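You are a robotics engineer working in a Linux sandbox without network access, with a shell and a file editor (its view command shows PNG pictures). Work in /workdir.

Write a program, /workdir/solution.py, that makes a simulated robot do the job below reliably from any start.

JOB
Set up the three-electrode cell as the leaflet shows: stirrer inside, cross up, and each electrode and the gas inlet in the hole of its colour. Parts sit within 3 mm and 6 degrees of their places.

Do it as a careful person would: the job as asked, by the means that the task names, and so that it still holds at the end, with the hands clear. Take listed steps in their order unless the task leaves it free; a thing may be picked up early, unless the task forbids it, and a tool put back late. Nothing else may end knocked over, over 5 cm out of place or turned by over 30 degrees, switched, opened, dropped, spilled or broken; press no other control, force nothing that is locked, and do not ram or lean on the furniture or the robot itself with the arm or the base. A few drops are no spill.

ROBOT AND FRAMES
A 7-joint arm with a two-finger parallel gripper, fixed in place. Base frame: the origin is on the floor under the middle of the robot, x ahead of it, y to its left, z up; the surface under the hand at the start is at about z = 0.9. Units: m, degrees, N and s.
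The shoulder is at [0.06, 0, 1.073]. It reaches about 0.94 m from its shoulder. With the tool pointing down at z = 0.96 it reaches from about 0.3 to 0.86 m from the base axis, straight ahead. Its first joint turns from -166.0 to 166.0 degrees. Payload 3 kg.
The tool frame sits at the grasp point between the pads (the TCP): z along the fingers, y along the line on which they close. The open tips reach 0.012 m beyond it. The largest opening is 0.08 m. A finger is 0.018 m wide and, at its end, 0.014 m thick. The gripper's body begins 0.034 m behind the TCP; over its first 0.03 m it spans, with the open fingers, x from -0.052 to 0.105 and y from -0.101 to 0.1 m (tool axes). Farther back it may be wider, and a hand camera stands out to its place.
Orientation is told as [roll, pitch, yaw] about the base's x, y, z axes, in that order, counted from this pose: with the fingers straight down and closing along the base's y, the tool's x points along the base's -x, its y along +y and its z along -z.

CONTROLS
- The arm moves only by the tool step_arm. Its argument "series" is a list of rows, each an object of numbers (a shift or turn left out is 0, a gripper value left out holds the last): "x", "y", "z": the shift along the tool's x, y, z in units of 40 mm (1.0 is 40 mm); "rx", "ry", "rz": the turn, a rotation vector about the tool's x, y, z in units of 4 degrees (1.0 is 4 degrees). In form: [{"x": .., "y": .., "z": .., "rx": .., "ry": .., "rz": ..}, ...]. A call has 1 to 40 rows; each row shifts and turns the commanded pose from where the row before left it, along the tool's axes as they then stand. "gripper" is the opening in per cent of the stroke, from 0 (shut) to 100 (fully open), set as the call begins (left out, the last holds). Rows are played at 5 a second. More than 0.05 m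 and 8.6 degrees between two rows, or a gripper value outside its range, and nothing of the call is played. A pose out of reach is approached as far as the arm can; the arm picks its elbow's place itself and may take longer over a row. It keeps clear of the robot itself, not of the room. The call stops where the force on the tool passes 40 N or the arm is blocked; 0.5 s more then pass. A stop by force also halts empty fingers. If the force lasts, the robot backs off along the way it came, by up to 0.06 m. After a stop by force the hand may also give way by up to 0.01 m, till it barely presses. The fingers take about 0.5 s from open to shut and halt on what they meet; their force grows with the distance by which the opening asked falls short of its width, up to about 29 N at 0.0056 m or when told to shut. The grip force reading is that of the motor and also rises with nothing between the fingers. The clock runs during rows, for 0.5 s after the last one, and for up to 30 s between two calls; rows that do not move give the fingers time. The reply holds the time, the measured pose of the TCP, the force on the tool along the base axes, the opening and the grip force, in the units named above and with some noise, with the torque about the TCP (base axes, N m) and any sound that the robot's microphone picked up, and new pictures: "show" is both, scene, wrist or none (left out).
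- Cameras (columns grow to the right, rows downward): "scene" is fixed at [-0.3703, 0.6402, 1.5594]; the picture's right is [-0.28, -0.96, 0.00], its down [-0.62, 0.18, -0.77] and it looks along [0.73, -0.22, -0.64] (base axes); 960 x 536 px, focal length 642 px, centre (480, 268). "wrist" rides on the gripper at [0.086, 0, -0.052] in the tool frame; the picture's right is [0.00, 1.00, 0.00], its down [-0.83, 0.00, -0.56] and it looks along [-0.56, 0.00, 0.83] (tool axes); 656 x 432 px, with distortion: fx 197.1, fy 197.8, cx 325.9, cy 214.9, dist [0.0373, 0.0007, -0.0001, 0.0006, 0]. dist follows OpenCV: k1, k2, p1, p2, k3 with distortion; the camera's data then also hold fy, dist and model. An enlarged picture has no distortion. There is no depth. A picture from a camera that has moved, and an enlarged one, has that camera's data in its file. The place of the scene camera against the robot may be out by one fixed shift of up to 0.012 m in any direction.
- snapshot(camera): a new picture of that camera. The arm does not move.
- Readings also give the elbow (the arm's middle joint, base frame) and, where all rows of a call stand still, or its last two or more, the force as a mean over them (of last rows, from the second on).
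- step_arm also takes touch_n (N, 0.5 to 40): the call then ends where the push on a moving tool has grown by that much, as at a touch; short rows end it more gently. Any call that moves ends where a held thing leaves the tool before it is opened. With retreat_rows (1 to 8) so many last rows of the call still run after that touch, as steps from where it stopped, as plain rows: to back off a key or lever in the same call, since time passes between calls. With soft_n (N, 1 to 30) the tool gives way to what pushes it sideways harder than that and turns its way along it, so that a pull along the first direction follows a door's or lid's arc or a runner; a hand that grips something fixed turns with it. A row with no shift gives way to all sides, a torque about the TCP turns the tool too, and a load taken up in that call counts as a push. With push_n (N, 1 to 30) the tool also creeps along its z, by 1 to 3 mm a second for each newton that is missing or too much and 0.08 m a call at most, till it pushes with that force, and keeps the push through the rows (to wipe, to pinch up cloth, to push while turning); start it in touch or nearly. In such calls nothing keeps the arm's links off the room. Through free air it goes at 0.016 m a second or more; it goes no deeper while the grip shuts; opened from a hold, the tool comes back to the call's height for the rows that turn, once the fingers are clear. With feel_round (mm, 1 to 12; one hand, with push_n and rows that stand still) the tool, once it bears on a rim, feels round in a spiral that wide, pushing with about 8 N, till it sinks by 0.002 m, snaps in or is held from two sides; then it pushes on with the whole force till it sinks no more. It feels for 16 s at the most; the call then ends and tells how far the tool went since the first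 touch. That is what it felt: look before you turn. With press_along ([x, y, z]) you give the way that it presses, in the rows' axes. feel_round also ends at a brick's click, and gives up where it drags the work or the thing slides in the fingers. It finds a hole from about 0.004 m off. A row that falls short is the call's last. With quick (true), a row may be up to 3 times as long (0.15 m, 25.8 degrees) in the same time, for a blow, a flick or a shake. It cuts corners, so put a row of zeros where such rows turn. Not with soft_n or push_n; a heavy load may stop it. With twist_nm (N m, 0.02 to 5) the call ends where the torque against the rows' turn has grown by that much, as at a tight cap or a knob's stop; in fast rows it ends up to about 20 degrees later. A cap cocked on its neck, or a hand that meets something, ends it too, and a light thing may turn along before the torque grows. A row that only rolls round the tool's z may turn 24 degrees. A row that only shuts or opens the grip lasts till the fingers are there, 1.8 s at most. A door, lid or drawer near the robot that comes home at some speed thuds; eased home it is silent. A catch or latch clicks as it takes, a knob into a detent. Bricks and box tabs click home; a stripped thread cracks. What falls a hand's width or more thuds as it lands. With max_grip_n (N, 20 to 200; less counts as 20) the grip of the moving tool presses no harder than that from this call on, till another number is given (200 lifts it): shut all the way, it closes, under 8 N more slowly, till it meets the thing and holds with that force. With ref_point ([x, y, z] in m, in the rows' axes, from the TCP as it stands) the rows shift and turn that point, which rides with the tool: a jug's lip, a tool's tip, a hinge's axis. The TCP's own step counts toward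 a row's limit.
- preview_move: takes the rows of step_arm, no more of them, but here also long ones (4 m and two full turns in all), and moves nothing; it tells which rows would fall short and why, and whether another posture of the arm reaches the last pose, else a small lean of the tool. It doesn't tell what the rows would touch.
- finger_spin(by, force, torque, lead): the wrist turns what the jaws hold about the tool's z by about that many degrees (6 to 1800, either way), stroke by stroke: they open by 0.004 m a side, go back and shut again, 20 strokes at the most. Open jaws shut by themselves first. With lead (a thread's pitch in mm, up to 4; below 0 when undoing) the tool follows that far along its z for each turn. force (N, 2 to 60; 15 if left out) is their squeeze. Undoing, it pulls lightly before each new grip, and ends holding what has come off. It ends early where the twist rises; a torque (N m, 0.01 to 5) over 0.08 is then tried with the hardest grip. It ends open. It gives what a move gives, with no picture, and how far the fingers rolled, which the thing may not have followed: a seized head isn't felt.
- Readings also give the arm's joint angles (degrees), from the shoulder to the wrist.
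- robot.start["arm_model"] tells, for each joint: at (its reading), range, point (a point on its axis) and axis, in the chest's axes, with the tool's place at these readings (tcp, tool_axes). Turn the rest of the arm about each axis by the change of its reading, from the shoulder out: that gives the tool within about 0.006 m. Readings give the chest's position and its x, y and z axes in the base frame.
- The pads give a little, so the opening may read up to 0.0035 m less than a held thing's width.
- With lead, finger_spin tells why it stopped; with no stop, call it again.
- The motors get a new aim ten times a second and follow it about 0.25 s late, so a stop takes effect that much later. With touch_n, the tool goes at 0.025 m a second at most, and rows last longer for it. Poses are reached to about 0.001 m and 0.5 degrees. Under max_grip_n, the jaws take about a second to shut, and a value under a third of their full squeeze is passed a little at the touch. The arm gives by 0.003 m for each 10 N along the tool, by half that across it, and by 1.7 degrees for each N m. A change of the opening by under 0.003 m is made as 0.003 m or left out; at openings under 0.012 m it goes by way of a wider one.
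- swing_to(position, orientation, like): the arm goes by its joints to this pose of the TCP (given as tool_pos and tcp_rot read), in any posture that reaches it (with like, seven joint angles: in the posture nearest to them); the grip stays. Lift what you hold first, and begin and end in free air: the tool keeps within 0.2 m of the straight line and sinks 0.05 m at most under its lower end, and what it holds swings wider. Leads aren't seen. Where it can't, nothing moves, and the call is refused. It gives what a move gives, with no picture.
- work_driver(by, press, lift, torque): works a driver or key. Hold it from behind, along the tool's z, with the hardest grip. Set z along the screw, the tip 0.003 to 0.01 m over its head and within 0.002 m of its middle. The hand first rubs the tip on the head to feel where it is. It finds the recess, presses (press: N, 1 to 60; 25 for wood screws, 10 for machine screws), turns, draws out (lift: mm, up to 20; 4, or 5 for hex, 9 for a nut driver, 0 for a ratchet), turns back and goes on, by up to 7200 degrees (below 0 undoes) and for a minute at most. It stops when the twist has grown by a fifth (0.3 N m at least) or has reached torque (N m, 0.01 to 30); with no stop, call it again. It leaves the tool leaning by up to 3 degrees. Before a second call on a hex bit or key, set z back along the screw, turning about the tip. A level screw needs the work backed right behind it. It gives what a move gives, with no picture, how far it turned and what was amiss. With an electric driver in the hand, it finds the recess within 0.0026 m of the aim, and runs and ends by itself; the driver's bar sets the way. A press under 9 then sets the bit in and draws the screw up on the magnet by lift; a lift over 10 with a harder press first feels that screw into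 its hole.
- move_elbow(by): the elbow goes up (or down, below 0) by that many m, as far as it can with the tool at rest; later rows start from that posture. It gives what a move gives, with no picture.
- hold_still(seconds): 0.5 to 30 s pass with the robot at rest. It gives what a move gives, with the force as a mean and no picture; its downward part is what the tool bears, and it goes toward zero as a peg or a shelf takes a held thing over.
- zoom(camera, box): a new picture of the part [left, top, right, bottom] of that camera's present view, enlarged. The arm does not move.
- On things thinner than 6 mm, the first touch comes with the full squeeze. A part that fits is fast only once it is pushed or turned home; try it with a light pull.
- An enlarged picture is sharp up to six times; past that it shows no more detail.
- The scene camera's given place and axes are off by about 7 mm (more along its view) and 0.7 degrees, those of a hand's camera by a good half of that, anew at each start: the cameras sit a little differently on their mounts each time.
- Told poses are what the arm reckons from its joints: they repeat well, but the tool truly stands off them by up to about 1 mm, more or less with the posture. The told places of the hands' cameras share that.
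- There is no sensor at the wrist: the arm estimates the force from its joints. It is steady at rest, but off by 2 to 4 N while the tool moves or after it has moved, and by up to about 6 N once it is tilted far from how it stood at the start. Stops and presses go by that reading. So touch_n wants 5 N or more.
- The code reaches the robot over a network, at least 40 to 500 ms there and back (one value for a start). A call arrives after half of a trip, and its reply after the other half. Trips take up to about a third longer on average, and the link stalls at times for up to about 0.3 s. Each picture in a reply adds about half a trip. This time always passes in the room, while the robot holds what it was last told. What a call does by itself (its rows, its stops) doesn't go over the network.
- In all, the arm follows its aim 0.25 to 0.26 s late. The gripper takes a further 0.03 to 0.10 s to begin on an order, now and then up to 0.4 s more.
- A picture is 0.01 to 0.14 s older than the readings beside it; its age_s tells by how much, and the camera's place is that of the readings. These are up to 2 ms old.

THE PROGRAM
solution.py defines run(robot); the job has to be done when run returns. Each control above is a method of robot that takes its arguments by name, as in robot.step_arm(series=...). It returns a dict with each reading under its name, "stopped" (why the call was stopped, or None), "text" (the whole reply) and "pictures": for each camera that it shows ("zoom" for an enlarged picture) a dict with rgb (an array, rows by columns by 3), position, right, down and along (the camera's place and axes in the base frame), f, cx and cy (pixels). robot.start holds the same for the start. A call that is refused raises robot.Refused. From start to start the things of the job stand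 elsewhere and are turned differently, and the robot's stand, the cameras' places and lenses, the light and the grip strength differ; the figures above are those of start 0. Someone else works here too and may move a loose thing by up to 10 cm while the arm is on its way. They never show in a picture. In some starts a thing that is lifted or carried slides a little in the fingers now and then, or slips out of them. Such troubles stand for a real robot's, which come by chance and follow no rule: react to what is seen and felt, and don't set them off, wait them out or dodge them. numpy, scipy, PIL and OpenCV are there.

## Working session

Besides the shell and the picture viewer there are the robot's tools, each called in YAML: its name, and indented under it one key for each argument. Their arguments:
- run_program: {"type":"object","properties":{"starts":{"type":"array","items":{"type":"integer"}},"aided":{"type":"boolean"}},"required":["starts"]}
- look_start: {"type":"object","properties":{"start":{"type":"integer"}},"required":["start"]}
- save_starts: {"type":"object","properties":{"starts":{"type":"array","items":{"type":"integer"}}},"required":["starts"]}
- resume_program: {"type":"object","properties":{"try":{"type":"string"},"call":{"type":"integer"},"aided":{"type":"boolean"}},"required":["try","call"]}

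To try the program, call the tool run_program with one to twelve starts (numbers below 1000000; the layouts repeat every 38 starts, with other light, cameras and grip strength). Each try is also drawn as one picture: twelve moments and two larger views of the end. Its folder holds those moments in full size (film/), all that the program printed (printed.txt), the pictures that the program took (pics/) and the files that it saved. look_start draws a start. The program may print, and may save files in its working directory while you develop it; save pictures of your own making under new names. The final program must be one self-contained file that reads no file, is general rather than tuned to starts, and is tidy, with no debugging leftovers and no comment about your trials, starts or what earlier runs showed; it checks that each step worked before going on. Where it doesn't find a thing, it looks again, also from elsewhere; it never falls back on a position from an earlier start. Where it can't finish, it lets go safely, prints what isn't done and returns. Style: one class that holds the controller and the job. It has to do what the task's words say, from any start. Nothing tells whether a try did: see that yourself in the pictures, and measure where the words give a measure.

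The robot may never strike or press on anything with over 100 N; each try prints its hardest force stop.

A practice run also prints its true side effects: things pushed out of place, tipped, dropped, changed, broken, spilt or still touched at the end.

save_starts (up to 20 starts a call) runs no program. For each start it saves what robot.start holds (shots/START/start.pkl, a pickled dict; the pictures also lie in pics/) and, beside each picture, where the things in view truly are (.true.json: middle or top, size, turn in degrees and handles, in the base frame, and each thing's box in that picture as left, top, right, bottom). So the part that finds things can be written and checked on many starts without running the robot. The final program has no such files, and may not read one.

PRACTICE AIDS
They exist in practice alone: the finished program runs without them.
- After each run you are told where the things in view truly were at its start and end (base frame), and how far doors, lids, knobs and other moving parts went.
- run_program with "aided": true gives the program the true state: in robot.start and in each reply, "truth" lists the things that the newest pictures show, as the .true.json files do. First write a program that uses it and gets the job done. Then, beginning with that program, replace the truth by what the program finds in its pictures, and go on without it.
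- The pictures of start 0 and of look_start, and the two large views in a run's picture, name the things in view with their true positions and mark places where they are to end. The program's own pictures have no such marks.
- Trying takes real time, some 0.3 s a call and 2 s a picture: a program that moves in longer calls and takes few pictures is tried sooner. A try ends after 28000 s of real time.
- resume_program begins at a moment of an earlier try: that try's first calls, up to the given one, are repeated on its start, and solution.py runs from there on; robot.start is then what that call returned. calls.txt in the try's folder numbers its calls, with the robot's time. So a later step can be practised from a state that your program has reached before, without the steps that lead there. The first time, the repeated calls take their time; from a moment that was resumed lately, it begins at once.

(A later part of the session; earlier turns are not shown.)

```bash
cd /workdir && cat dev/mk.sh && dev/mk.sh final && wc -l solution.py && awk 'length>120' solution.py | head && cp solution.py dev/old/final_c.py && sed -n 1,330p solution.py
```

```text
#!/bin/bash
cd /workdir/dev; cat a_head.py b_init.py d_move.py c_see.py e_job.py > core.py
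if [ "$1" = final ]; then cp core.py ../solution.py; else cat core.py z_debug.py $1 > ../solution.py; fi
python3 -m pyflakes core.py 2>/dev/null; python3 -c "import ast;ast.parse(open('/workdir/solution.py').read())"; wc -l core.py
1412 core.py
1412 solution.py
"""Sets up the three-electrode cell as the leaflet shows.

Lengths are in mm and angles in degrees; a pose is a 4 x 4 matrix. Every thing is found and measured
with the wrist camera, by fitting the outlines of its known shape to the edges in the pictures.
"""
import itertools

import cv2
import numpy as np
from numpy.linalg import inv, norm
from scipy.ndimage import gaussian_filter1d, uniform_filter1d
from scipy.optimize import minimize
from scipy.spatial.transform import Rotation

BENCH_Z = 900.0
WRIST_REACH = 714.0
SHOULDER = np.array([60.0, 0.0, 1073.0])
FINGERS_DOWN = np.diag([-1.0, 1.0, -1.0, 1.0])

# Frames: the stand's lies under the middle of its ring with y towards the rod, the lid's under its
# plug with y towards the tab, an electrode's under its cap, the leaflet's in its printed face.
PLATE_TOP, RING_FLOOR, GLASS_FLOOR, LID_SEAT, LID_TOP = 28.0, 30.0, 4.0, 83.0, 19.0
HOLDER_TOP, LID_REST_TOP = 60.0, 6.0
HOLES = {"yellow": (12, 12), "blue": (-12, 12), "red": (12, -12), "green": (-12, -12)}
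STEPS = {"glass": "stand", "stirrer": "glass", "lid": "stirrer", **dict.fromkeys(HOLES, "lid")}
TITLES = {"stand": "stand", "glass": "glass", "stirrer": "stirrer", "lid": "lid", "yellow": "gas inlet",
          "blue": "reference electrode", "red": "counter electrode", "green": "working electrode"}

# Solids as (half width, half depth, corner radius, y of the middle, lowest z, highest z).
ELECTRODE = ((0, 0, 6, 0, 0, 24), (0, 0, 2.5, 0, 24, 34), (0, 0, 3, 0, -46, 0))
SOLIDS = {
    "stand": ((62, 65, 0, 7, 0, 28), (0, 0, 35.2, 0, 28, 44), (0, 0, 4, 50, 28, 114)),
    "glass": ((0, 0, 29, 0, 0, 60),),
    "stirrer": ((0, 0, 11, 0, 0, 13),),
    "lid": ((0, 0, 29.5, 0, 0, 19), (8.5, 15, 0, 44, 7, 19)),
    "holder": ((88, 34, 0, 0, 0, 10), (84, 17, 0, 0, 0, 60)),
    "leaflet": ((214, 156, 0, 152, -200, 5),),
    **{colour: ELECTRODE for colour in HOLES},
}

# Brightness of the leaflet's face in squares of 20 mm, from its top row down.
LEAFLET_LEAN = 62.0
LEAFLET_PRINT = (
    "878887777878899999999", "899987899778998789988", "999988999889987889888",
    "999899977998778998799", "985689966886666897699", "955538766675665786668",
    "843368655775776665568", "998798987886666788788", "788887888889999877778",
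    "998898988989769844546", "998899966988557833535", "997788866885443634535",
    "966568655573334734535", "865578655688757833335", "887788877778888777777",
)

# For each kind of outline, the mix of red, green and blue that is higher on its left side.
MIXES = {
    "light": (1 / 3, 1 / 3, 1 / 3), "dark": (-1 / 3, -1 / 3, -1 / 3),
    "either": (1 / 3, 1 / 3, 1 / 3), "line": (1 / 3, 1 / 3, 1 / 3),
    "red": (1, -0.5, -0.5), "green": (-0.7, 1, -0.3), "blue": (-0.7, -0.3, 1), "yellow": (0.6, 0.4, -1),
}
HUES = {"red": 0, "yellow": 46, "green": 135, "blue": 220}

# The share of a thing's outlines that has to lie on edges for it to count as seen.
LEAST_SHARE = {"stand": 0.5, "glass": 0.42, "stirrer": 0.6, "lid": 0.5, **dict.fromkeys(HOLES, 0.5)}

# Places to look for the stand from, as (angle aside, distance from the shoulder).
LOOKOUTS = ((0, 400), (0, 330), (25, 370), (-25, 370), (55, 400), (-55, 400))

# Where a thing may be, as (height over the bench, lying): first as it is laid out, then after a fall.
LEVELS = {
    "stand": ((0, False),),
    "glass": ((0, False), (RING_FLOOR, False), (0, True), (PLATE_TOP, True)),
    "stirrer": ((0, False), (RING_FLOOR + GLASS_FLOOR, False), (PLATE_TOP, False)),
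    "lid": ((0, False), (LID_SEAT, False), (PLATE_TOP, False)),
    **dict.fromkeys(HOLES, ((HOLDER_TOP, False), (LID_SEAT + LID_TOP, False), (0, True), (PLATE_TOP, True),
                            (HOLDER_TOP, True))),
}

# For each part: height of the finger tips in its frame, its width between the pads, the opening
# before the grip, the opening that lets it go, and how far above its place it first meets anything.
GRIPS = {
    "glass": (38.0, 57.4, 80, 72, 15),
    "stirrer": (9.3, 15.4, 30, 19.4, 32),
    "lid": (8.5, 58.4, 80, 70, 25),
    **{colour: (4.0, 11.2, 30, 20, 46) for colour in HOLES},
}
# How far the fingers may slant from a part's axis when they take it, and when they put it in its place.
SLANTS = {"glass": (52, 54), "stirrer": (45, 8), "lid": (45, 33), **dict.fromkeys(HOLES, (52, 57))}
HOVERS = {"glass": 95.0, "stirrer": 65.0, "lid": 48.0}
STIRRER_FALL = 29.5
HOVER = 70.0
TOUCH_N = 7.0
TRIES = 9


def frame(place=(0, 0, 0), yaw=0.0, turn=(0, 0, 0)):
    """The pose at a place, turned by yaw about z and then by the rotation vector turn."""
    pose = np.eye(4)
    spin = Rotation.from_rotvec([turn, (0, 0, yaw)], degrees=True).as_matrix()
    pose[:3, :3], pose[:3, 3] = spin[0] @ spin[1], place
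    return pose


def apply(pose, points):
    return np.asarray(points, float) @ pose[:3, :3].T + pose[:3, 3]


def shifted(pose, shift):
    return frame(shift) @ pose


def turn_of(pose):
    return Rotation.from_matrix(pose[:3, :3]).as_rotvec(degrees=True)


def bearing(vector):
    return float(np.degrees(np.arctan2(vector[1], vector[0])))


def heading(angle):
    return np.array([np.cos(np.radians(angle)), np.sin(np.radians(angle)), 0.0])


def lean_of(pose):
    return float(np.degrees(np.arccos(np.clip(pose[2, 2], -1, 1))))


def middle_of(name, pose):
    return apply(pose, (0, 0, SOLIDS[name][0][5] / 2))


def is_lying(pose):
    return lean_of(pose) > 45


def is_leaning(name, pose):
    return name == "stirrer" and lean_of(pose) > 12


def half_height(name, pose):
    _, _, radius, _, _, high = SOLIDS[name][0]
    return radius if is_lying(pose) else high / 2


def laid(name, place, yaw):
    """The pose of a part that lies on its side with its middle over a place."""
    _, _, radius, _, _, high = SOLIDS[name][0]
    return frame(np.add(place, (0, 0, radius)), yaw) @ frame(turn=(0, 90, 0)) @ frame((0, 0, -high / 2))


def tipped(name, pose, lean, way):
    """An upright part at the yaw of a pose, tipped by lean about the middle of its top."""
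    top = np.array([0, 0, SOLIDS[name][0][5]])
    return frame(apply(pose, top), bearing(pose[:3, 0]), lean * heading(way)) @ frame(-top)


def shape_of(name, pose):
    return "lying " + name if name in ("glass", *HOLES) and is_lying(pose) else name


def arc(radius, z, first=0.0, last=360.0, middle=(0, 0), count=48):
    angles = np.radians(first + (last - first) * (np.arange(count) + 0.5) / count)
    return np.c_[radius * np.cos(angles), radius * np.sin(angles), 0 * angles] + (*middle, z)


def line(start, end, count=16):
    return np.linspace(np.array(start, float), np.array(end, float), count)


def skin(x, y, z, pitch):
    """Points all over the surface of the box with these ranges."""
    ticks = [np.linspace(low, high, int(np.ceil((high - low) / pitch)) + 1) for low, high in (x, y, z)]
    points = np.stack(np.meshgrid(*ticks), axis=-1).reshape(-1, 3)
    return points[((points == points.min(0)) | (points == points.max(0))).any(1)]


class CellBuilder:
    """The controller of the arm and the job of setting up the cell."""

    def __init__(self, robot):
        self.robot = robot
        self.tool, self.gap = np.eye(4), 80.0
        self.read(robot.start)
        self.lens = robot.start["pictures"]["wrist"]
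        camera = np.eye(4)
        axes = np.column_stack([self.lens[axis] for axis in ("right", "down", "along")])
        camera[:3, :3] = Rotation.from_matrix(axes).as_matrix()
        camera[:3, 3] = 1000 * np.array(self.lens["position"])
        self.mount = inv(self.tool) @ camera
        self.finger = np.concatenate([skin((-9, 9), (0, 14), (-6, 12), 4.5),
                                      skin((-10, 10), (3, 20), (-15, -8), 7),
                                      skin((-10.5, 10.5), (3, 27), (-34, -20), 7)])
        self.body = np.concatenate([skin((-22, 22), (-101, 101), (-50, -34), 9),
                                    skin((-32, 32), (-103, 103), (-100, -58), 22),
                                    skin((-52, -28), (-20, 20), (-83, -46), 12),
                                    skin((75, 111), (-14, 14), (-82, -46), 10),
                                    *(arc(radius, z, count=20) for radius, z in
                                      ((90, -115), (90, -150), (50, -200), (50, -250), (50, -295)))])
        self.white = None
        self.bench = BENCH_Z
        self.calibrated, self.lookouts = False, itertools.cycle(LOOKOUTS)
        self.poses, self.slots, self.feet, self.overview, self.phantoms, self.done = {}, {}, [], [], [], []
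        self.held, self.held_width, self.in_hand, self.sight_error = None, 0.0, np.eye(4), np.eye(4)
        self.picked_from, self.handled = np.eye(4), set()

    # ------------------------------------------------------------------ room and reach

    def hand_points(self, gap):
        """Points all over the fingers and the body of the hand, in the tool's frame."""
        finger = self.finger + (0, gap / 2, 0)
        return np.concatenate([finger, finger * (1, -1, 1), self.body])

    @staticmethod
    def thing_points(name):
        """Points all over a thing, in its own frame."""
        points = []
        for wide, deep, radius, middle, low, high in SOLIDS[name]:
            points.append(skin((-wide, wide), (middle - deep, middle + deep), (low, high), 6) if wide else
                          np.concatenate([arc(radius, z, count=int(6 + radius)) for z in
                                          np.linspace(low, high, 2 + int((high - low) / 10))]))
        return np.concatenate(points)

    def distances(self, points, skip=()):
        """How far each point is from the known things."""
        least = np.full(len(points), np.inf)
        for name, pose in self.poses.items():
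            if name not in skip:
                x, y, z = apply(inv(pose), points).T
                for wide, deep, radius, middle, low, high in SOLIDS[name]:
                    side = np.hypot(np.maximum(abs(x) - wide, 0), np.maximum(abs(y - middle) - deep, 0)) - radius
                    level = np.maximum(low - z, z - high)
                    least = np.minimum(least, np.hypot(np.maximum(side, 0), np.maximum(level, 0)))
        return least

    @staticmethod
    def wrist(tool):
        """Where the arm's wrist joint stands for a pose of the tool."""
        flange = tool[:3, 3] - 207 * tool[:3, 2]
        outward = heading(bearing(flange - SHOULDER))
        outward -= tool[:3, 2] * (outward @ tool[:3, 2])
        return flange - 88 * outward / norm(outward)

    def room(self, tool, gap, near=(), load=None):
        """The least distance of the hand, the wrist and any load (points) from the known things.

        The fingers are free to come close to the things that are named as near.
        """
        fingers, body = np.split(apply(tool, self.hand_points(gap)), [2 * len(self.finger)])
        fingers = fingers if load is None else np.concatenate([fingers, apply(tool, load)])
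        wrist = self.wrist(tool)
        forearm = wrist + np.outer((0, 0.15, 0.3), SHOULDER + (0, 0, 250) - wrist)
        distances = self.distances(np.concatenate([body, forearm]))
        return min(distances[:-3].min(), distances[-3:].min() - 75, self.distances(fingers, near).min(),
                   body[:, 2].min() - self.bench - 5, wrist[2] - self.bench - 68)

    @staticmethod
    def posture(tool):
        """The tool's yaw, as the wrist counts it, and its tilt (a rotation vector) in the yawed axes."""
        axis = np.cross((0, 0, -1), tool[:3, 2])
        tilt = axis * np.degrees(np.arccos(np.clip(-tool[2, 2], -1, 1))) / max(norm(axis), 1e-9)
        azimuth = bearing(tool[:3, 3] - SHOULDER)
        yaw = bearing(-(frame(turn=-tilt) @ tool)[:3, 0])
        return azimuth + (yaw - azimuth + 134) % 360 - 134, apply(frame(yaw=-yaw), tilt)

    def roll(self, tool):
        """The yaw of the hand against the arm: at 0 the camera is on the robot's side."""
        return self.posture(tool)[0] - bearing(tool[:3, 3] - SHOULDER)

    def in_reach(self, tool):
        return (260 < norm(self.wrist(tool) - SHOULDER) < WRIST_REACH and norm(tool[:2, 3] - SHOULDER[:2]) > 280
                and -86 < self.roll(tool) < 187)

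    def between(self, start, end, pace, turn=7.0):
        """Poses from after start up to end, no more than pace and turn apart."""
        (yaw_a, tilt_a), (yaw_b, tilt_b) = self.posture(start), self.posture(end)
        way = end[:3, 3] - start[:3, 3]
        count = int(max(norm(way) / pace, (abs(yaw_b - yaw_a) + norm(tilt_b - tilt_a)) / turn)) + 1
        return [frame(start[:3, 3] + way * share, yaw_a + (yaw_b - yaw_a) * share)
                @ frame(turn=tilt_a + (tilt_b - tilt_a) * share) @ FINGERS_DOWN
                for share in np.arange(1, count + 1) / count]

    def route(self, goal):
        """Corners of the lowest way to a goal that stays in reach and keeps well clear of things.

        A load is carried low for as long as it can be, with room below it to slide in the fingers.
        """
        load, low_end = None, self.tool
        if self.held:
            points = apply(self.in_hand, self.thing_points(self.held))
            load = np.concatenate([points, points - 12 * self.tool[2, :3]])
            level = self.between(self.tool, shifted(goal, (0, 0, min(self.tool[2, 3] - goal[2, 3], 0))), 30)
            for tool in level:
                if (not self.in_reach(tool) or self.room(tool, self.gap, load=load) <= 25
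                        or norm((tool - goal)[:2, 3]) <= 80):
                    break
                low_end = tool

        def raised(tool, z, back):
            inward = -heading(bearing(tool[:3, 3] - SHOULDER))
            tool = shifted(tool, inward * back + (0, 0, max(z - tool[2, 3], 0)))
            for _ in range(25):
                if norm(self.wrist(tool) - SHOULDER) > WRIST_REACH:
                    tool = shifted(tool, inward * 10)
            return tool

        ends = [(tool[:2, 3], self.room(tool, self.gap, load=load) - 1.5) for tool in (self.tool, goal)]
        reach = max(norm(self.wrist(self.tool) - SHOULDER), WRIST_REACH) + 2
        best, best_slack = None, -12.0
        for z, back in itertools.product((0, 1010, 1050, 1090, 1130, 1180, 1250), (0, 70)):
            corners = [low_end, raised(low_end, z, back), raised(goal, z, back), goal]
            slack = np.inf
            for start, end in zip([self.tool, *corners], corners):
                for tool in self.between(start, end, 12, 6):
                    if slack > best_slack:
                        room = self.room(tool, self.gap, load=load)
                        wanted = min(20, *(least + norm(tool[:2, 3] - place) / 4 for place, least in ends))
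                        slack = min(slack, room - wanted if room > min(wanted, 1.0) else -np.inf,
                                    reach - norm(self.wrist(tool) - SHOULDER))
            if slack >= 0:
                return corners
            if slack > best_slack:
                best, best_slack = corners, slack
        if best is None:
            raise RuntimeError("no clear way for the arm")
        return best

    # ------------------------------------------------------------------ moving

    def read(self, reply):
        """Takes the tool's pose and the opening from a reply."""
        self.tool = np.eye(4)
        self.tool[:3, :3] = Rotation.from_euler("xyz", reply["tcp_rot"], degrees=True).as_matrix()
        self.tool[:3, 3] = 1000 * np.array(reply["tool_pos"])
        self.tool = self.tool @ FINGERS_DOWN
```

```bash
cd /workdir && cat dev/chk.py && cat dev/cross.py && ls
```

```text
import sys,numpy as np
# rows: start; stand x y yaw; glass x y; stirrer x y yaw; lid x y yaw; blue, green, yellow, red x y   (mm)
for l in sys.stdin.read().strip().split('\n'):
    v=[float(x) for x in l.split()]; s=v[0]; yaw=v[3]; R=np.exp(1j*np.radians(yaw)); o=complex(v[1],v[2])-7j*R
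    e=lambda x,y,off:abs(complex(x,y)-o-off*R)
    E=[e(v[4],v[5],0),e(v[6],v[7],0),e(v[9],v[10],14.5j)]+[e(v[12+2*k],v[13+2*k],h) for k,h in enumerate((-12+12j,-12-12j,12+12j,12-12j))]
    print(int(s),np.round(E,1),'max',round(max(E),1),'stirrer yaw',(v[8]-yaw+45)%90-45,'lid yaw',(v[11]-yaw+180)%360-180)
import sys,glob,json,cv2,numpy as np
ims=[]
def aim(f,j,z):
    h,w=cv2.imread(f[:-4]+'png').shape[:2]
    r=np.array(j['along'])+np.array(j['right'])*(w/2-j['cx'])/j['f']+np.array(j['down'])*(h/2-j['cy'])/j['f']; r/=np.linalg.norm(r); p=np.array(j['position'])
    return (p+r*(z-p[2])/r[2])[:2],np.degrees(np.arccos(-r[2]))
for d in sorted(glob.glob(f'/workdir/runs/{sys.argv[1]}_*')):
    J=[(f,json.load(open(f))) for f in sorted(glob.glob(d+'/pics/*_zoom.json'))]
    o=np.mean([aim(f,j,1.014)[0] for f,j in J[-4:]],0)
    c=[f for f,j in J if j['position'][2]<1.2 and np.linalg.norm(aim(f,j,0.945)[0]-o)<0.025 and aim(f,j,0.945)[1]<20]
    pair=[]
    for f in (c[-1] if c else None,J[-1][0]):
        im=cv2.imread(f[:-4]+'png') if f else np.zeros((432,656,3),np.uint8); h,w=im.shape[:2]
        pair.append(cv2.resize(im[:,(w-h)//2:(w+h)//2],(200,200),interpolation=cv2.INTER_AREA))
    im=np.hstack(pair); cv2.putText(im,d.split('start')[-1],(4,22),0,0.8,(0,0,255),2); ims.append(im)
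while len(ims)%3: ims.append(ims[0]*0)
cv2.imwrite('/tmp/m.png',np.vstack([np.hstack(ims[i:i+3]) for i in range(0,len(ims),3)]))
dev
pics
runs
shots
solution.py
start0
```

```bash
cd /workdir && sed -n 330,700p solution.py
```

```text
        self.tool = self.tool @ FINGERS_DOWN
        self.gap = 1000 * reply["grip_width"]
        return reply

    def rows(self, path):
        """The rows that take the tool along a path of poses."""
        rows = []
        for start, end in zip([self.tool, *path], path):
            step = inv(start) @ end
            values = (*(step[:3, 3] / 40), *(turn_of(step) / 4))
            rows.append(dict(zip(("x", "y", "z", "rx", "ry", "rz"), map(float, values))))
        return rows

    def play(self, rows, **options):
        """Plays rows; returns whether the arm was stopped. Raises if a held thing has left the hand."""
        for first in range(0, len(rows), 40):
            reply = self.read(self.robot.step_arm(series=rows[first:first + 40], **options))
            if self.held and (self.gap < self.held_width - 3 or reply["finger_force"] < 2):
                name, self.held = self.held, None
                raise RuntimeError(f"the {TITLES[name]} slipped out of the fingers")
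            if reply["stopped"]:
                return True
        return False

    def glide(self, corners, pace, **options):
        """Moves in straight lines through the corners; returns whether the arm was stopped."""
        path = []
        for start, end in zip([self.tool, *corners], corners):
            if norm(end - start) > 1e-6:
                path += self.between(start, end, pace) + [end]
        return self.play(self.rows(path or corners), **options)

    def travel(self, goal):
        """Goes to a goal by a clear way."""
        stopped = self.glide(self.route(goal), 30 if self.held else 42)
        if stopped or norm(self.tool[:3, 3] - goal[:3, 3]) > 8:
            raise RuntimeError("the arm did not get where it was sent")

    def feel(self, goal, stages, paces, lead=(0, 0, 0)):
        """Shifts the tool towards a goal, up to a touch; returns whether it touched.

        It stops at each of the stages (shifts from the goal) to work off its error, which it
        counts at the leading point of the tool frame.
        """
        for stage, pace in zip(stages, paces):
            way = apply(goal, lead) + stage - apply(self.tool, lead)
            if self.glide([shifted(self.tool, way)], pace, touch_n=TOUCH_N):
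                return True
        return False

    def set_gap(self, gap):
        self.play([{"z": 0.0}] * 4, gripper=float(gap / 0.8))

    def withdraw(self, by):
        """Goes straight up, or back along the fingers where that is out of reach."""
        up = shifted(self.tool, (0, 0, by))
        self.glide([up if self.in_reach(up) else self.tool @ frame((0, 0, -by))], 12)

    # ------------------------------------------------------------------ pictures

    def picture(self, low=(0, 0), high=(1, 1)):
        """An undistorted view of a part of the wrist camera's field, given in shares of it."""
        size = np.array(self.lens["rgb"].shape[1::-1], float)
        box = [float(value) for value in (*(size * low), *(size * high))]
        return self.develop(self.robot.zoom(camera="wrist", box=box)["pictures"]["zoom"])

    def picture_of(self, pose, half, low, high):
        """An enlarged view that takes in a cylinder round the z axis of a pose."""
        points = np.concatenate([arc(half, z, count=12) for z in (low, high)])
        rays = apply(inv(self.tool @ self.mount) @ pose, points)
        rays = rays[:, :2] / np.maximum(rays[:, 2:], 1.0)
        rays *= 1 + self.lens["dist"][0] * np.minimum((rays ** 2).sum(1, keepdims=True), 4)
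        pixels = rays * self.lens["f"] + (self.lens["cx"], self.lens["cy"])
        shares = np.clip(pixels / self.lens["rgb"].shape[1::-1], 0, 1)
        span = np.clip(1.08 * np.ptp(shares, axis=0).max(), 0.2, 1)
        corner = np.clip((shares.min(0) + shares.max(0) - span) / 2, 0, 1 - span)
        return self.picture(corner, corner + span)

    def develop(self, shot):
        """Turns a picture into a view, in whose colours the bench is about (1, 1, 1)."""
        rgb = cv2.GaussianBlur(np.asarray(shot["rgb"], np.float32), (0, 0), 0.8)
        if self.white is None:
            grey = rgb.mean(2)
            self.white = np.median(rgb[grey >= np.percentile(grey, 60)], axis=0)
        rgb /= self.white
        rgb /= np.percentile(rgb.mean(2), 88)
        lens = np.array([[shot["f"], 0, shot["cx"] - 0.5], [0, shot["f"], shot["cy"] - 0.5], [0, 0, 1]])
        free = np.ones(rgb.shape[:2], np.float32)
        hand = apply(inv(self.mount), self.hand_points(self.gap))
        for point in hand[(hand[:, 2] > 25) & (norm(hand[:, :2], axis=1) < 3 * hand[:, 2])]:
            middle = (lens @ point / point[2])[:2].astype(int)
            cv2.circle(free, tuple(middle.tolist()), int(4.5 * shot["f"] / point[2]), 0, -1)
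        return {"rgb": rgb, "free": free, "lens": lens, "tool": self.tool.copy()}

    def eye(self, view):
        return (view["tool"] @ self.mount)[:3, 3]

    def project(self, view, points, mount=None):
        camera = view["tool"] @ (self.mount if mount is None else mount)
        rays = (points - camera[:3, 3]) @ camera[:3, :3] @ view["lens"].T
        return rays[..., :2] / np.maximum(rays[..., 2:], 1.0)

    def top_view(self, view, z, middle, half, step=1.0):
        """The level z as seen from above (x to the right, y downward), and where it is in view."""
        size = (int(2 * half / step) + 1,) * 2
        camera = view["tool"] @ self.mount
        corner = np.array([middle[0] - half, middle[1] - half, z]) - camera[:3, 3]
        warp = view["lens"] @ camera[:3, :3].T @ np.c_[(step, 0, 0), (0, step, 0), corner]
        shrink = step * view["lens"][0, 0] / norm(corner + (half, half, 0))
        source = cv2.GaussianBlur(view["rgb"], (0, 0), max(shrink / 2.5, 0.1))
        flags = cv2.WARP_INVERSE_MAP | cv2.INTER_LINEAR
        return (cv2.warpPerspective(source, warp, size, flags=flags, borderMode=cv2.BORDER_REPLICATE),
                cv2.warpPerspective(view["free"], warp, size, flags=flags) > 0.99)

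    # ------------------------------------------------------------------ fitting shapes to edges

    @staticmethod
    def outlines(name, eye):
        """The outlines of a thing, in its own frame, as (kind, points[, which of them show])."""
        near = bearing(eye)

        def sides(kind, radius, low, high):
            swing = np.degrees(np.arccos(min(radius / max(norm(eye[:2]), 1e-6), 1.0)))
            right, left = radius * heading(near + swing), radius * heading(near - swing)
            return [(kind, line(right + (0, 0, low), right + (0, 0, high))),
                    (kind, line(left + (0, 0, high), left + (0, 0, low)))]

        def through(points, radius, z):
            crossing = points + (eye - points) * (z - points[:, 2:]) / (eye[2] - points[:, 2:])
            return norm(crossing[:, :2], axis=1) < radius

        if name == "stand":
            floor, lip = arc(29.3, RING_FLOOR), arc(29.2, 41.7)
            found = [("light", floor, through(floor, 28.4, 41.7)),
                     ("light", lip, through(lip, 28.5, RING_FLOOR))]
            corners = np.array([(61.5, -57.5, 28), (61.5, 71.4, 28), (-61.5, 71.4, 28), (-61.5, -57.5, 28)])
            return found + [("dark", line(start, end, 28)[3:-3])
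                            for start, end in zip(corners, np.roll(corners, -1, axis=0))
                            if np.cross(end - start, eye - start)[2] > 0]
        if name == "glass":
            return [("line", arc(29.1, 22.6)), ("line", arc(29.1, 40.8)),
                    ("either", arc(28.9, 59, near + 90, near + 270, count=24)),
                    ("either", arc(26.4, 59, near - 70, near + 70, count=20)),
                    ("either", arc(28.9, 1.6, near - 70, near + 70, count=20)), *sides("either", 28.7, 4, 56)]
        if name == "lying glass":
            arcs = (("line", 29.1, 22.6, 0), ("line", 29.1, 40.8, 0),
                    ("either", 28.9, 1.4, 180 * (eye[2] < 0)), ("either", 28.9, 59.5, 180 * (eye[2] > 60)))
            return [*((kind, arc(radius, z, near + far - 70, near + far + 70, count=28))
                      for kind, radius, z, far in arcs), *sides("either", 28.9, 4, 56)]
        if name == "seated glass":
            return [("light", arc(29, 60, near + 75, near + 285))]
        if name == "stirrer":
            rib = (line((3.5, -1.5, 13), (9, -1.5, 13), 6), line((9, 1.5, 13), (3.5, 1.5, 13), 6))
            found = [("light", apply(frame(yaw=yaw), side)) for yaw in range(0, 360, 90) for side in rib]
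            return found + [("light", arc(11, 8.3, near - 70, near + 70, count=14))]
        if name == "lid":
            return [(colour, arc(8.85, LID_TOP, middle=hole, count=32)) for colour, hole in HOLES.items()]
        colour = name.split()[-1]
        if name == colour:
            return [*sides(colour, 6, 2, 22), (colour, arc(6, 0.5, near - 70, near + 70, count=12)),
                    (colour, arc(6, 23, near + 105, near + 255, count=12))]
        found = []
        for z, sense, face_shows in ((0.1, 1, eye[2] < 0), (23.9, -1, eye[2] > 24)):
            start, way = near + 180 * face_shows, sense * (-1 if face_shows else 1)
            found += [(colour, arc(5.5, z, first, first + 40, count=12)[::way])
                      for first in (start - 63, start + 23)]
        if name.startswith("lying"):
            found += sides(colour, 6, 2, 22) + sides("either", 3, -17, -2)
            found += sides("either", 1.5 if colour == "yellow" else 3, -41, -22)
        return found

    def edges(self, view, name, pose, mount, reach):
        """For points along a thing's outlines: the edge found across each, within reach of it."""
        eye = apply(inv(pose), (view["tool"] @ mount)[:3, 3])
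        width = max(reach * view["lens"][0, 0] / norm(eye), 2.5)
        pitch = max(0.5, width / 16)
        steps = np.arange(-int(width / pitch) - 5, int(width / pitch) + 6) * pitch
        found = []
        for kind, points, *shows in self.outlines(name, eye):
            pixels = self.project(view, apply(pose, points), mount)
            along = np.gradient(pixels, axis=0)
            left = along[:, ::-1] * (1, -1) / (norm(along, axis=1, keepdims=True) + 1e-9)
            grid = np.float32(pixels[:, None] + left[:, None] * steps[:, None])
            strip = cv2.remap(view["rgb"], grid[..., 0], grid[..., 1], cv2.INTER_LINEAR,
                              borderMode=cv2.BORDER_REPLICATE) @ np.array(MIXES[kind])
            strip = gaussian_filter1d(uniform_filter1d(strip, 3, axis=0), 0.8, axis=1)
            if kind == "line":
                strength = (strip[:, :-8] + strip[:, 8:]) / 2 - strip[:, 4:-4]
            else:
                strength = strip[:, 5:-3] - strip[:, 3:-5]
                strength = np.abs(strength) if kind == "either" else strength
            offsets = steps[4:-4]
            best = (strength / (1 + (offsets / width) ** 2))[:, 1:-1].argmax(1) + 1
            before, peak, after = (strength[np.arange(len(best)), best + k] for k in (-1, 0, 1))
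            bend = np.minimum(before - 2 * peak + after, -1e-9)
            offset = offsets[best] + pitch * np.clip((before - after) / bend / 2, -1, 1)
            keep = ((pixels > 2) & (pixels < np.array(view["free"].shape[::-1]) - 3)).all(1)
            keep &= shows[0] if shows else True
            found.append(np.c_[points, left, pixels + left * offset[:, None], offset, peak > 0.004][keep])
        return np.concatenate(found), width

    def share(self, view, name, pose, mount, within=0.32):
        """The share of a thing's outlines that lies on edges of a view."""
        marks, width = self.edges(view, name, pose, mount, 5 * within)
        hits = (np.abs(marks[:, 7]) < max(0.8, width / 5)) & (marks[:, 8] > 0)
        return hits.sum() / max(len(hits), 40)

    def fit(self, name, pose, views, spread, reach=4.0, pivot=None, mount_spread=(0,) * 6):
        """Moves a pose, by about spread along and round a pivot's axes, till the outlines lie on the edges.

        Returns the pose, the share of the outlines that found an edge in the poorest view, and the
        camera's mount, which moves too if it is given a spread.
        """
        pivot = frame(middle_of(name.split()[-1], pose)) if pivot is None else pivot
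        local = inv(pivot) @ pose
        spread = np.array([*spread, *mount_spread], float)
        basis = np.diag(spread)[:, spread > 0]

        def moved(state):
            change = basis @ state
            return (pivot @ frame(change[:3], turn=change[3:6]) @ local,
                    self.mount @ frame(change[6:9], turn=change[9:]))

        def misses(state, marks):
            now, mount = moved(state)
            return np.concatenate([((self.project(view, apply(now, m[:, :3]), mount) - m[:, 5:7])
                                    * m[:, 3:5]).sum(1) for view, m in zip(views, marks)])

        state, unit = np.zeros(basis.shape[1]), np.eye(basis.shape[1])
        for span in np.geomspace(reach, 0.6, 5):
            marks, widths = zip(*(self.edges(view, name, *moved(state), span) for view in views))
            sharp = np.concatenate([m[:, 8] for m in marks])
            scale = np.concatenate([np.full(len(m), width / 5) for m, width in zip(marks, widths)])
            miss = misses(state, marks)
            slopes = np.stack([(misses(state + 0.01 * d, marks) - miss) / 0.01 for d in unit], axis=1)
            step = np.zeros(len(state))
            for softness in (4, 2, 1, 1):
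                weight = sharp / (1 + ((miss + slopes @ step) / scale / softness) ** 2) / (2 * scale) ** 2
                step = -np.linalg.solve(slopes.T @ (slopes * weight[:, None]) + unit,
                                        slopes.T @ (weight * miss) + state)
            state += step
        pose, mount = moved(state)
        return pose, min(self.share(view, name, pose, mount) for view in views), mount

    # ------------------------------------------------------------------ searching pictures

    @staticmethod
    def peaks(score, middle, half, floor, apart):
        """Place and index of the best maxima of a map that is laid out like a top view."""
        score, step = np.array(score, np.float32), 2 * half / (len(score) - 1)
        for _ in range(24):
            _, highest, _, (column, row) = cv2.minMaxLoc(score)
            if highest < floor:
                return
            yield np.array([column, row]) * step + middle[:2] - half, (row, column)
            cv2.circle(score, (column, row), int(apart / step), -1.0, -1)

    def blobs(self, view, z, middle, half, colour):
        """Middle and long direction of each patch of a colour that is about the size of a cap or a ring."""
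        rgb, seen = self.top_view(view, z, middle, half)
        hue, saturation, value = cv2.split(cv2.cvtColor(rgb, cv2.COLOR_RGB2HSV))
        mask = (np.abs((hue - HUES[colour] + 180) % 360 - 180) < (35 if colour == "green" else 18))
        vivid = (saturation > (0.48 if colour == "blue" else 0.36)) & (saturation * value > 0.09)
        mask &= seen & (vivid | (saturation * value > 0.17))
        _, labels, stats, middles = cv2.connectedComponentsWithStats(np.uint8(mask))
        for label in 1 + np.flatnonzero((stats[1:, 4] > 50) & (stats[1:, 4] < 900)):
            offsets = (np.argwhere(labels == label)[:, ::-1] - middles[label]) @ (1, 1j)
            yield middles[label] + middle[:2] - half, np.angle((offsets ** 2).sum(), deg=True) / 2

    def edge_match(self, view, z, middle, half, kernels):
        """How well the edges in the level z match each kernel, which holds their doubled directions."""
        border = len(kernels[0]) // 2
        rgb, seen = self.top_view(view, z, middle, half + border)
        grey = cv2.GaussianBlur(rgb.mean(2), (0, 0), 0.6)
        gx, gy = (cv2.Sobel(grey, -1, *order, scale=1 / 8) for order in ((1, 0), (0, 1)))
        power, cosine, sine = (cv2.GaussianBlur(part, (0, 0), 1.0)
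                               for part in (gx * gx + gy * gy, gx * gx - gy * gy, 2 * gx * gy))
        cosine, sine = (part * seen / (power + 0.005 ** 2) for part in (cosine, sine))
        return np.array([(cv2.filter2D(cosine, -1, kernel.real) + cv2.filter2D(sine, -1, kernel.imag))
                         / np.abs(kernel).sum() for kernel in kernels])[:, border:-border, border:-border]

    def guess_stand(self, view, z, middle, half):
        """The stand shows as a dark square."""
        rgb, seen = self.top_view(view, z + PLATE_TOP, middle, half + 100, 2.0)
        dark = np.float32((rgb.mean(2) < 0.47) & seen)
        radius = np.hypot(*np.mgrid[-100:101:2, -100:101:2])
        plate, around = (radius > 37) & (radius < 55), (radius > 90) & (radius < 100)
        score = cv2.filter2D(dark, -1, plate / plate.sum() - 0.5 * around / around.sum())[50:-50, 50:-50]
        for place, (row, column) in self.peaks(cv2.GaussianBlur(score, (0, 0), 2), middle, half, 0.55, 50):
            rim = arc(73, 0)[:, :2]
            corners = dark[tuple(np.int32(rim[:, ::-1] / 2 + (row + 50, column + 50)).T)]
            yaw = np.angle((corners * (rim @ (1, 1j)) ** 4).sum(), deg=True) / 4 + 45
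            for quarter in range(0, 360, 90):
                if "stand" not in self.poses or heading(yaw + quarter) @ self.poses["stand"][:3, 0] > 0.7:
                    yield frame((*place, z), yaw + quarter)

    def guess_glass(self, view, z, middle, half):
        """The glass shows as a stack of circles."""
        x, y = np.mgrid[-33:34, -33:34][::-1]
        score = 0.0
        for height, radius in ((0, 29), (22, 29), (40, 29), (60, 29), (60, 26.4)):
            ring = np.exp(-(np.hypot(x, y) - radius) ** 2 / 2 + 2j * np.arctan2(y, x))
            score = score + self.edge_match(view, z + height, middle, half, [ring])[0] / 5
        for place, _ in self.peaks(score, middle, half, 0.22, 20):
            yield frame((*place, z))

    def guess_lying_glass(self, view, z, middle, half):
        """A lying glass looks different from place to place, so its outlines are matched tile by tile."""
        eye, yaws, count = self.eye(view), range(0, 180, 10), int(half / 50) + 1
        ticks, found = half * ((2 * np.arange(count) + 1) / count - 1), []
        for tile in middle[:2] + list(itertools.product(ticks, ticks)):
            if norm(tile - eye[:2]) < 1.5 * (eye[2] - z) and self.top_view(view, z + 29, tile, 50, 10)[1].any():
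                kernels = np.zeros((len(yaws), 161, 161), complex)
                for kernel, yaw in zip(kernels, yaws):
                    pose = laid("glass", (*tile, z), yaw)
                    for _, points in self.outlines("lying glass", apply(inv(pose), eye)):
                        rays = apply(pose, points) - eye
                        flat = (eye + rays * (z + 29 - eye[2]) / rays[:, 2:])[:, :2] - tile
                        cells = np.int32(np.clip(flat[:, ::-1] + 80.5, 0, 160))
                        kernel[tuple(cells.T)] = -np.exp(2j * np.angle(np.gradient(flat @ (1, 1j))))
                scores = self.edge_match(view, z + 29, tile, 50, kernels)
                for place, (row, column) in self.peaks(scores.max(0), tile, 50, 0.3, 6):
                    found.append((scores[:, row, column].max(), *place, yaws[scores[:, row, column].argmax()]))
        for (_, x, y, yaw), flip in itertools.product(sorted(found)[-40:], (0, 180)):
            yield laid("glass", (x, y, z), yaw + flip)

    def guess_stirrer(self, view, z, middle, half):
        """The stirrer shows as a light cross."""
        rgb, seen = self.top_view(view, z + 13, middle, half + 12, 0.75)
        grey, yaws, scores = rgb.mean(2), range(0, 90, 15), []
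        x, y = 0.75 * np.mgrid[-16:17, -16:17][::-1]
        disc = np.float32(np.hypot(x, y) < 9.5)
        disc /= disc.sum()
        variance = cv2.filter2D(grey * grey, -1, disc) - cv2.filter2D(grey, -1, disc) ** 2
        for yaw in yaws:
            turned = (x + 1j * y) * np.exp(-1j * np.radians(yaw))
            cross = np.clip(2.5 - np.minimum(abs(turned.real), abs(turned.imag)), 0, 1.5)
            cross -= (cross * disc).sum()
            scores.append(cv2.filter2D(grey, -1, cross * disc / np.sqrt((cross ** 2 * disc).sum())))
        score = (np.max(scores, axis=0) * seen / np.sqrt(np.abs(variance) + 0.02 ** 2))[16:-16, 16:-16]
        for place, (row, column) in self.peaks(np.float32(score), middle, half, 0.36, 5):
            yield frame((*place, z), yaws[np.argmax([s[row + 16, column + 16] for s in scores])])

    def guess_lid(self, view, z, middle, half):
        """The lid shows as coloured rings at the right distances from each other."""
        rings = [(complex(*HOLES[colour]), complex(*place)) for colour in HOLES
                 for place, _ in self.blobs(view, z + LID_TOP, middle, half + 28, colour)]
        found = []
        for (hole_a, ring_a), (hole_b, ring_b) in itertools.combinations(rings, 2):
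            turn = (ring_a - ring_b) / (hole_a - hole_b) if hole_a != hole_b else 0
            origin = ring_a - turn * hole_a
            support = sum(abs(origin + turn * hole - ring) < 5 for hole, ring in rings)
            if 0.8 < abs(turn) < 1.25 and support >= 2 and all(abs(origin - old) > 10 for old in found):
                found.append(origin)
                yield frame((origin.real, origin.imag, z), np.angle(turn, deg=True))

    def guesses(self, name, view, z, lying, middle, half):
        """Rough poses of a thing that stands or lies at the level z, within half of a middle."""
        if name not in HOLES:
            return list(getattr(self, f"guess_{'lying_' * lying}{name}")(view, z, middle, half))
        blobs = self.blobs(view, z + (6 if lying else 12), middle, half + 20, name)
        if lying:
            return [laid(name, (*place, z), yaw + turn) for place, yaw in blobs
                    for turn in (0, -8, 8, -16, 16, 180, 172, 188, 164, 196)]
        return [frame((*place, z)) for place, _ in blobs]

    def plausible(self, name, pose, view):
        """False for the leaflet's drawings, for hidden or empty places and for what would hang in the air."""
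        place, eye = middle_of(name, pose), self.eye(view)
        if "leaflet" in self.poses:
            far, near = apply(inv(self.poses["leaflet"]), [place, eye])
```

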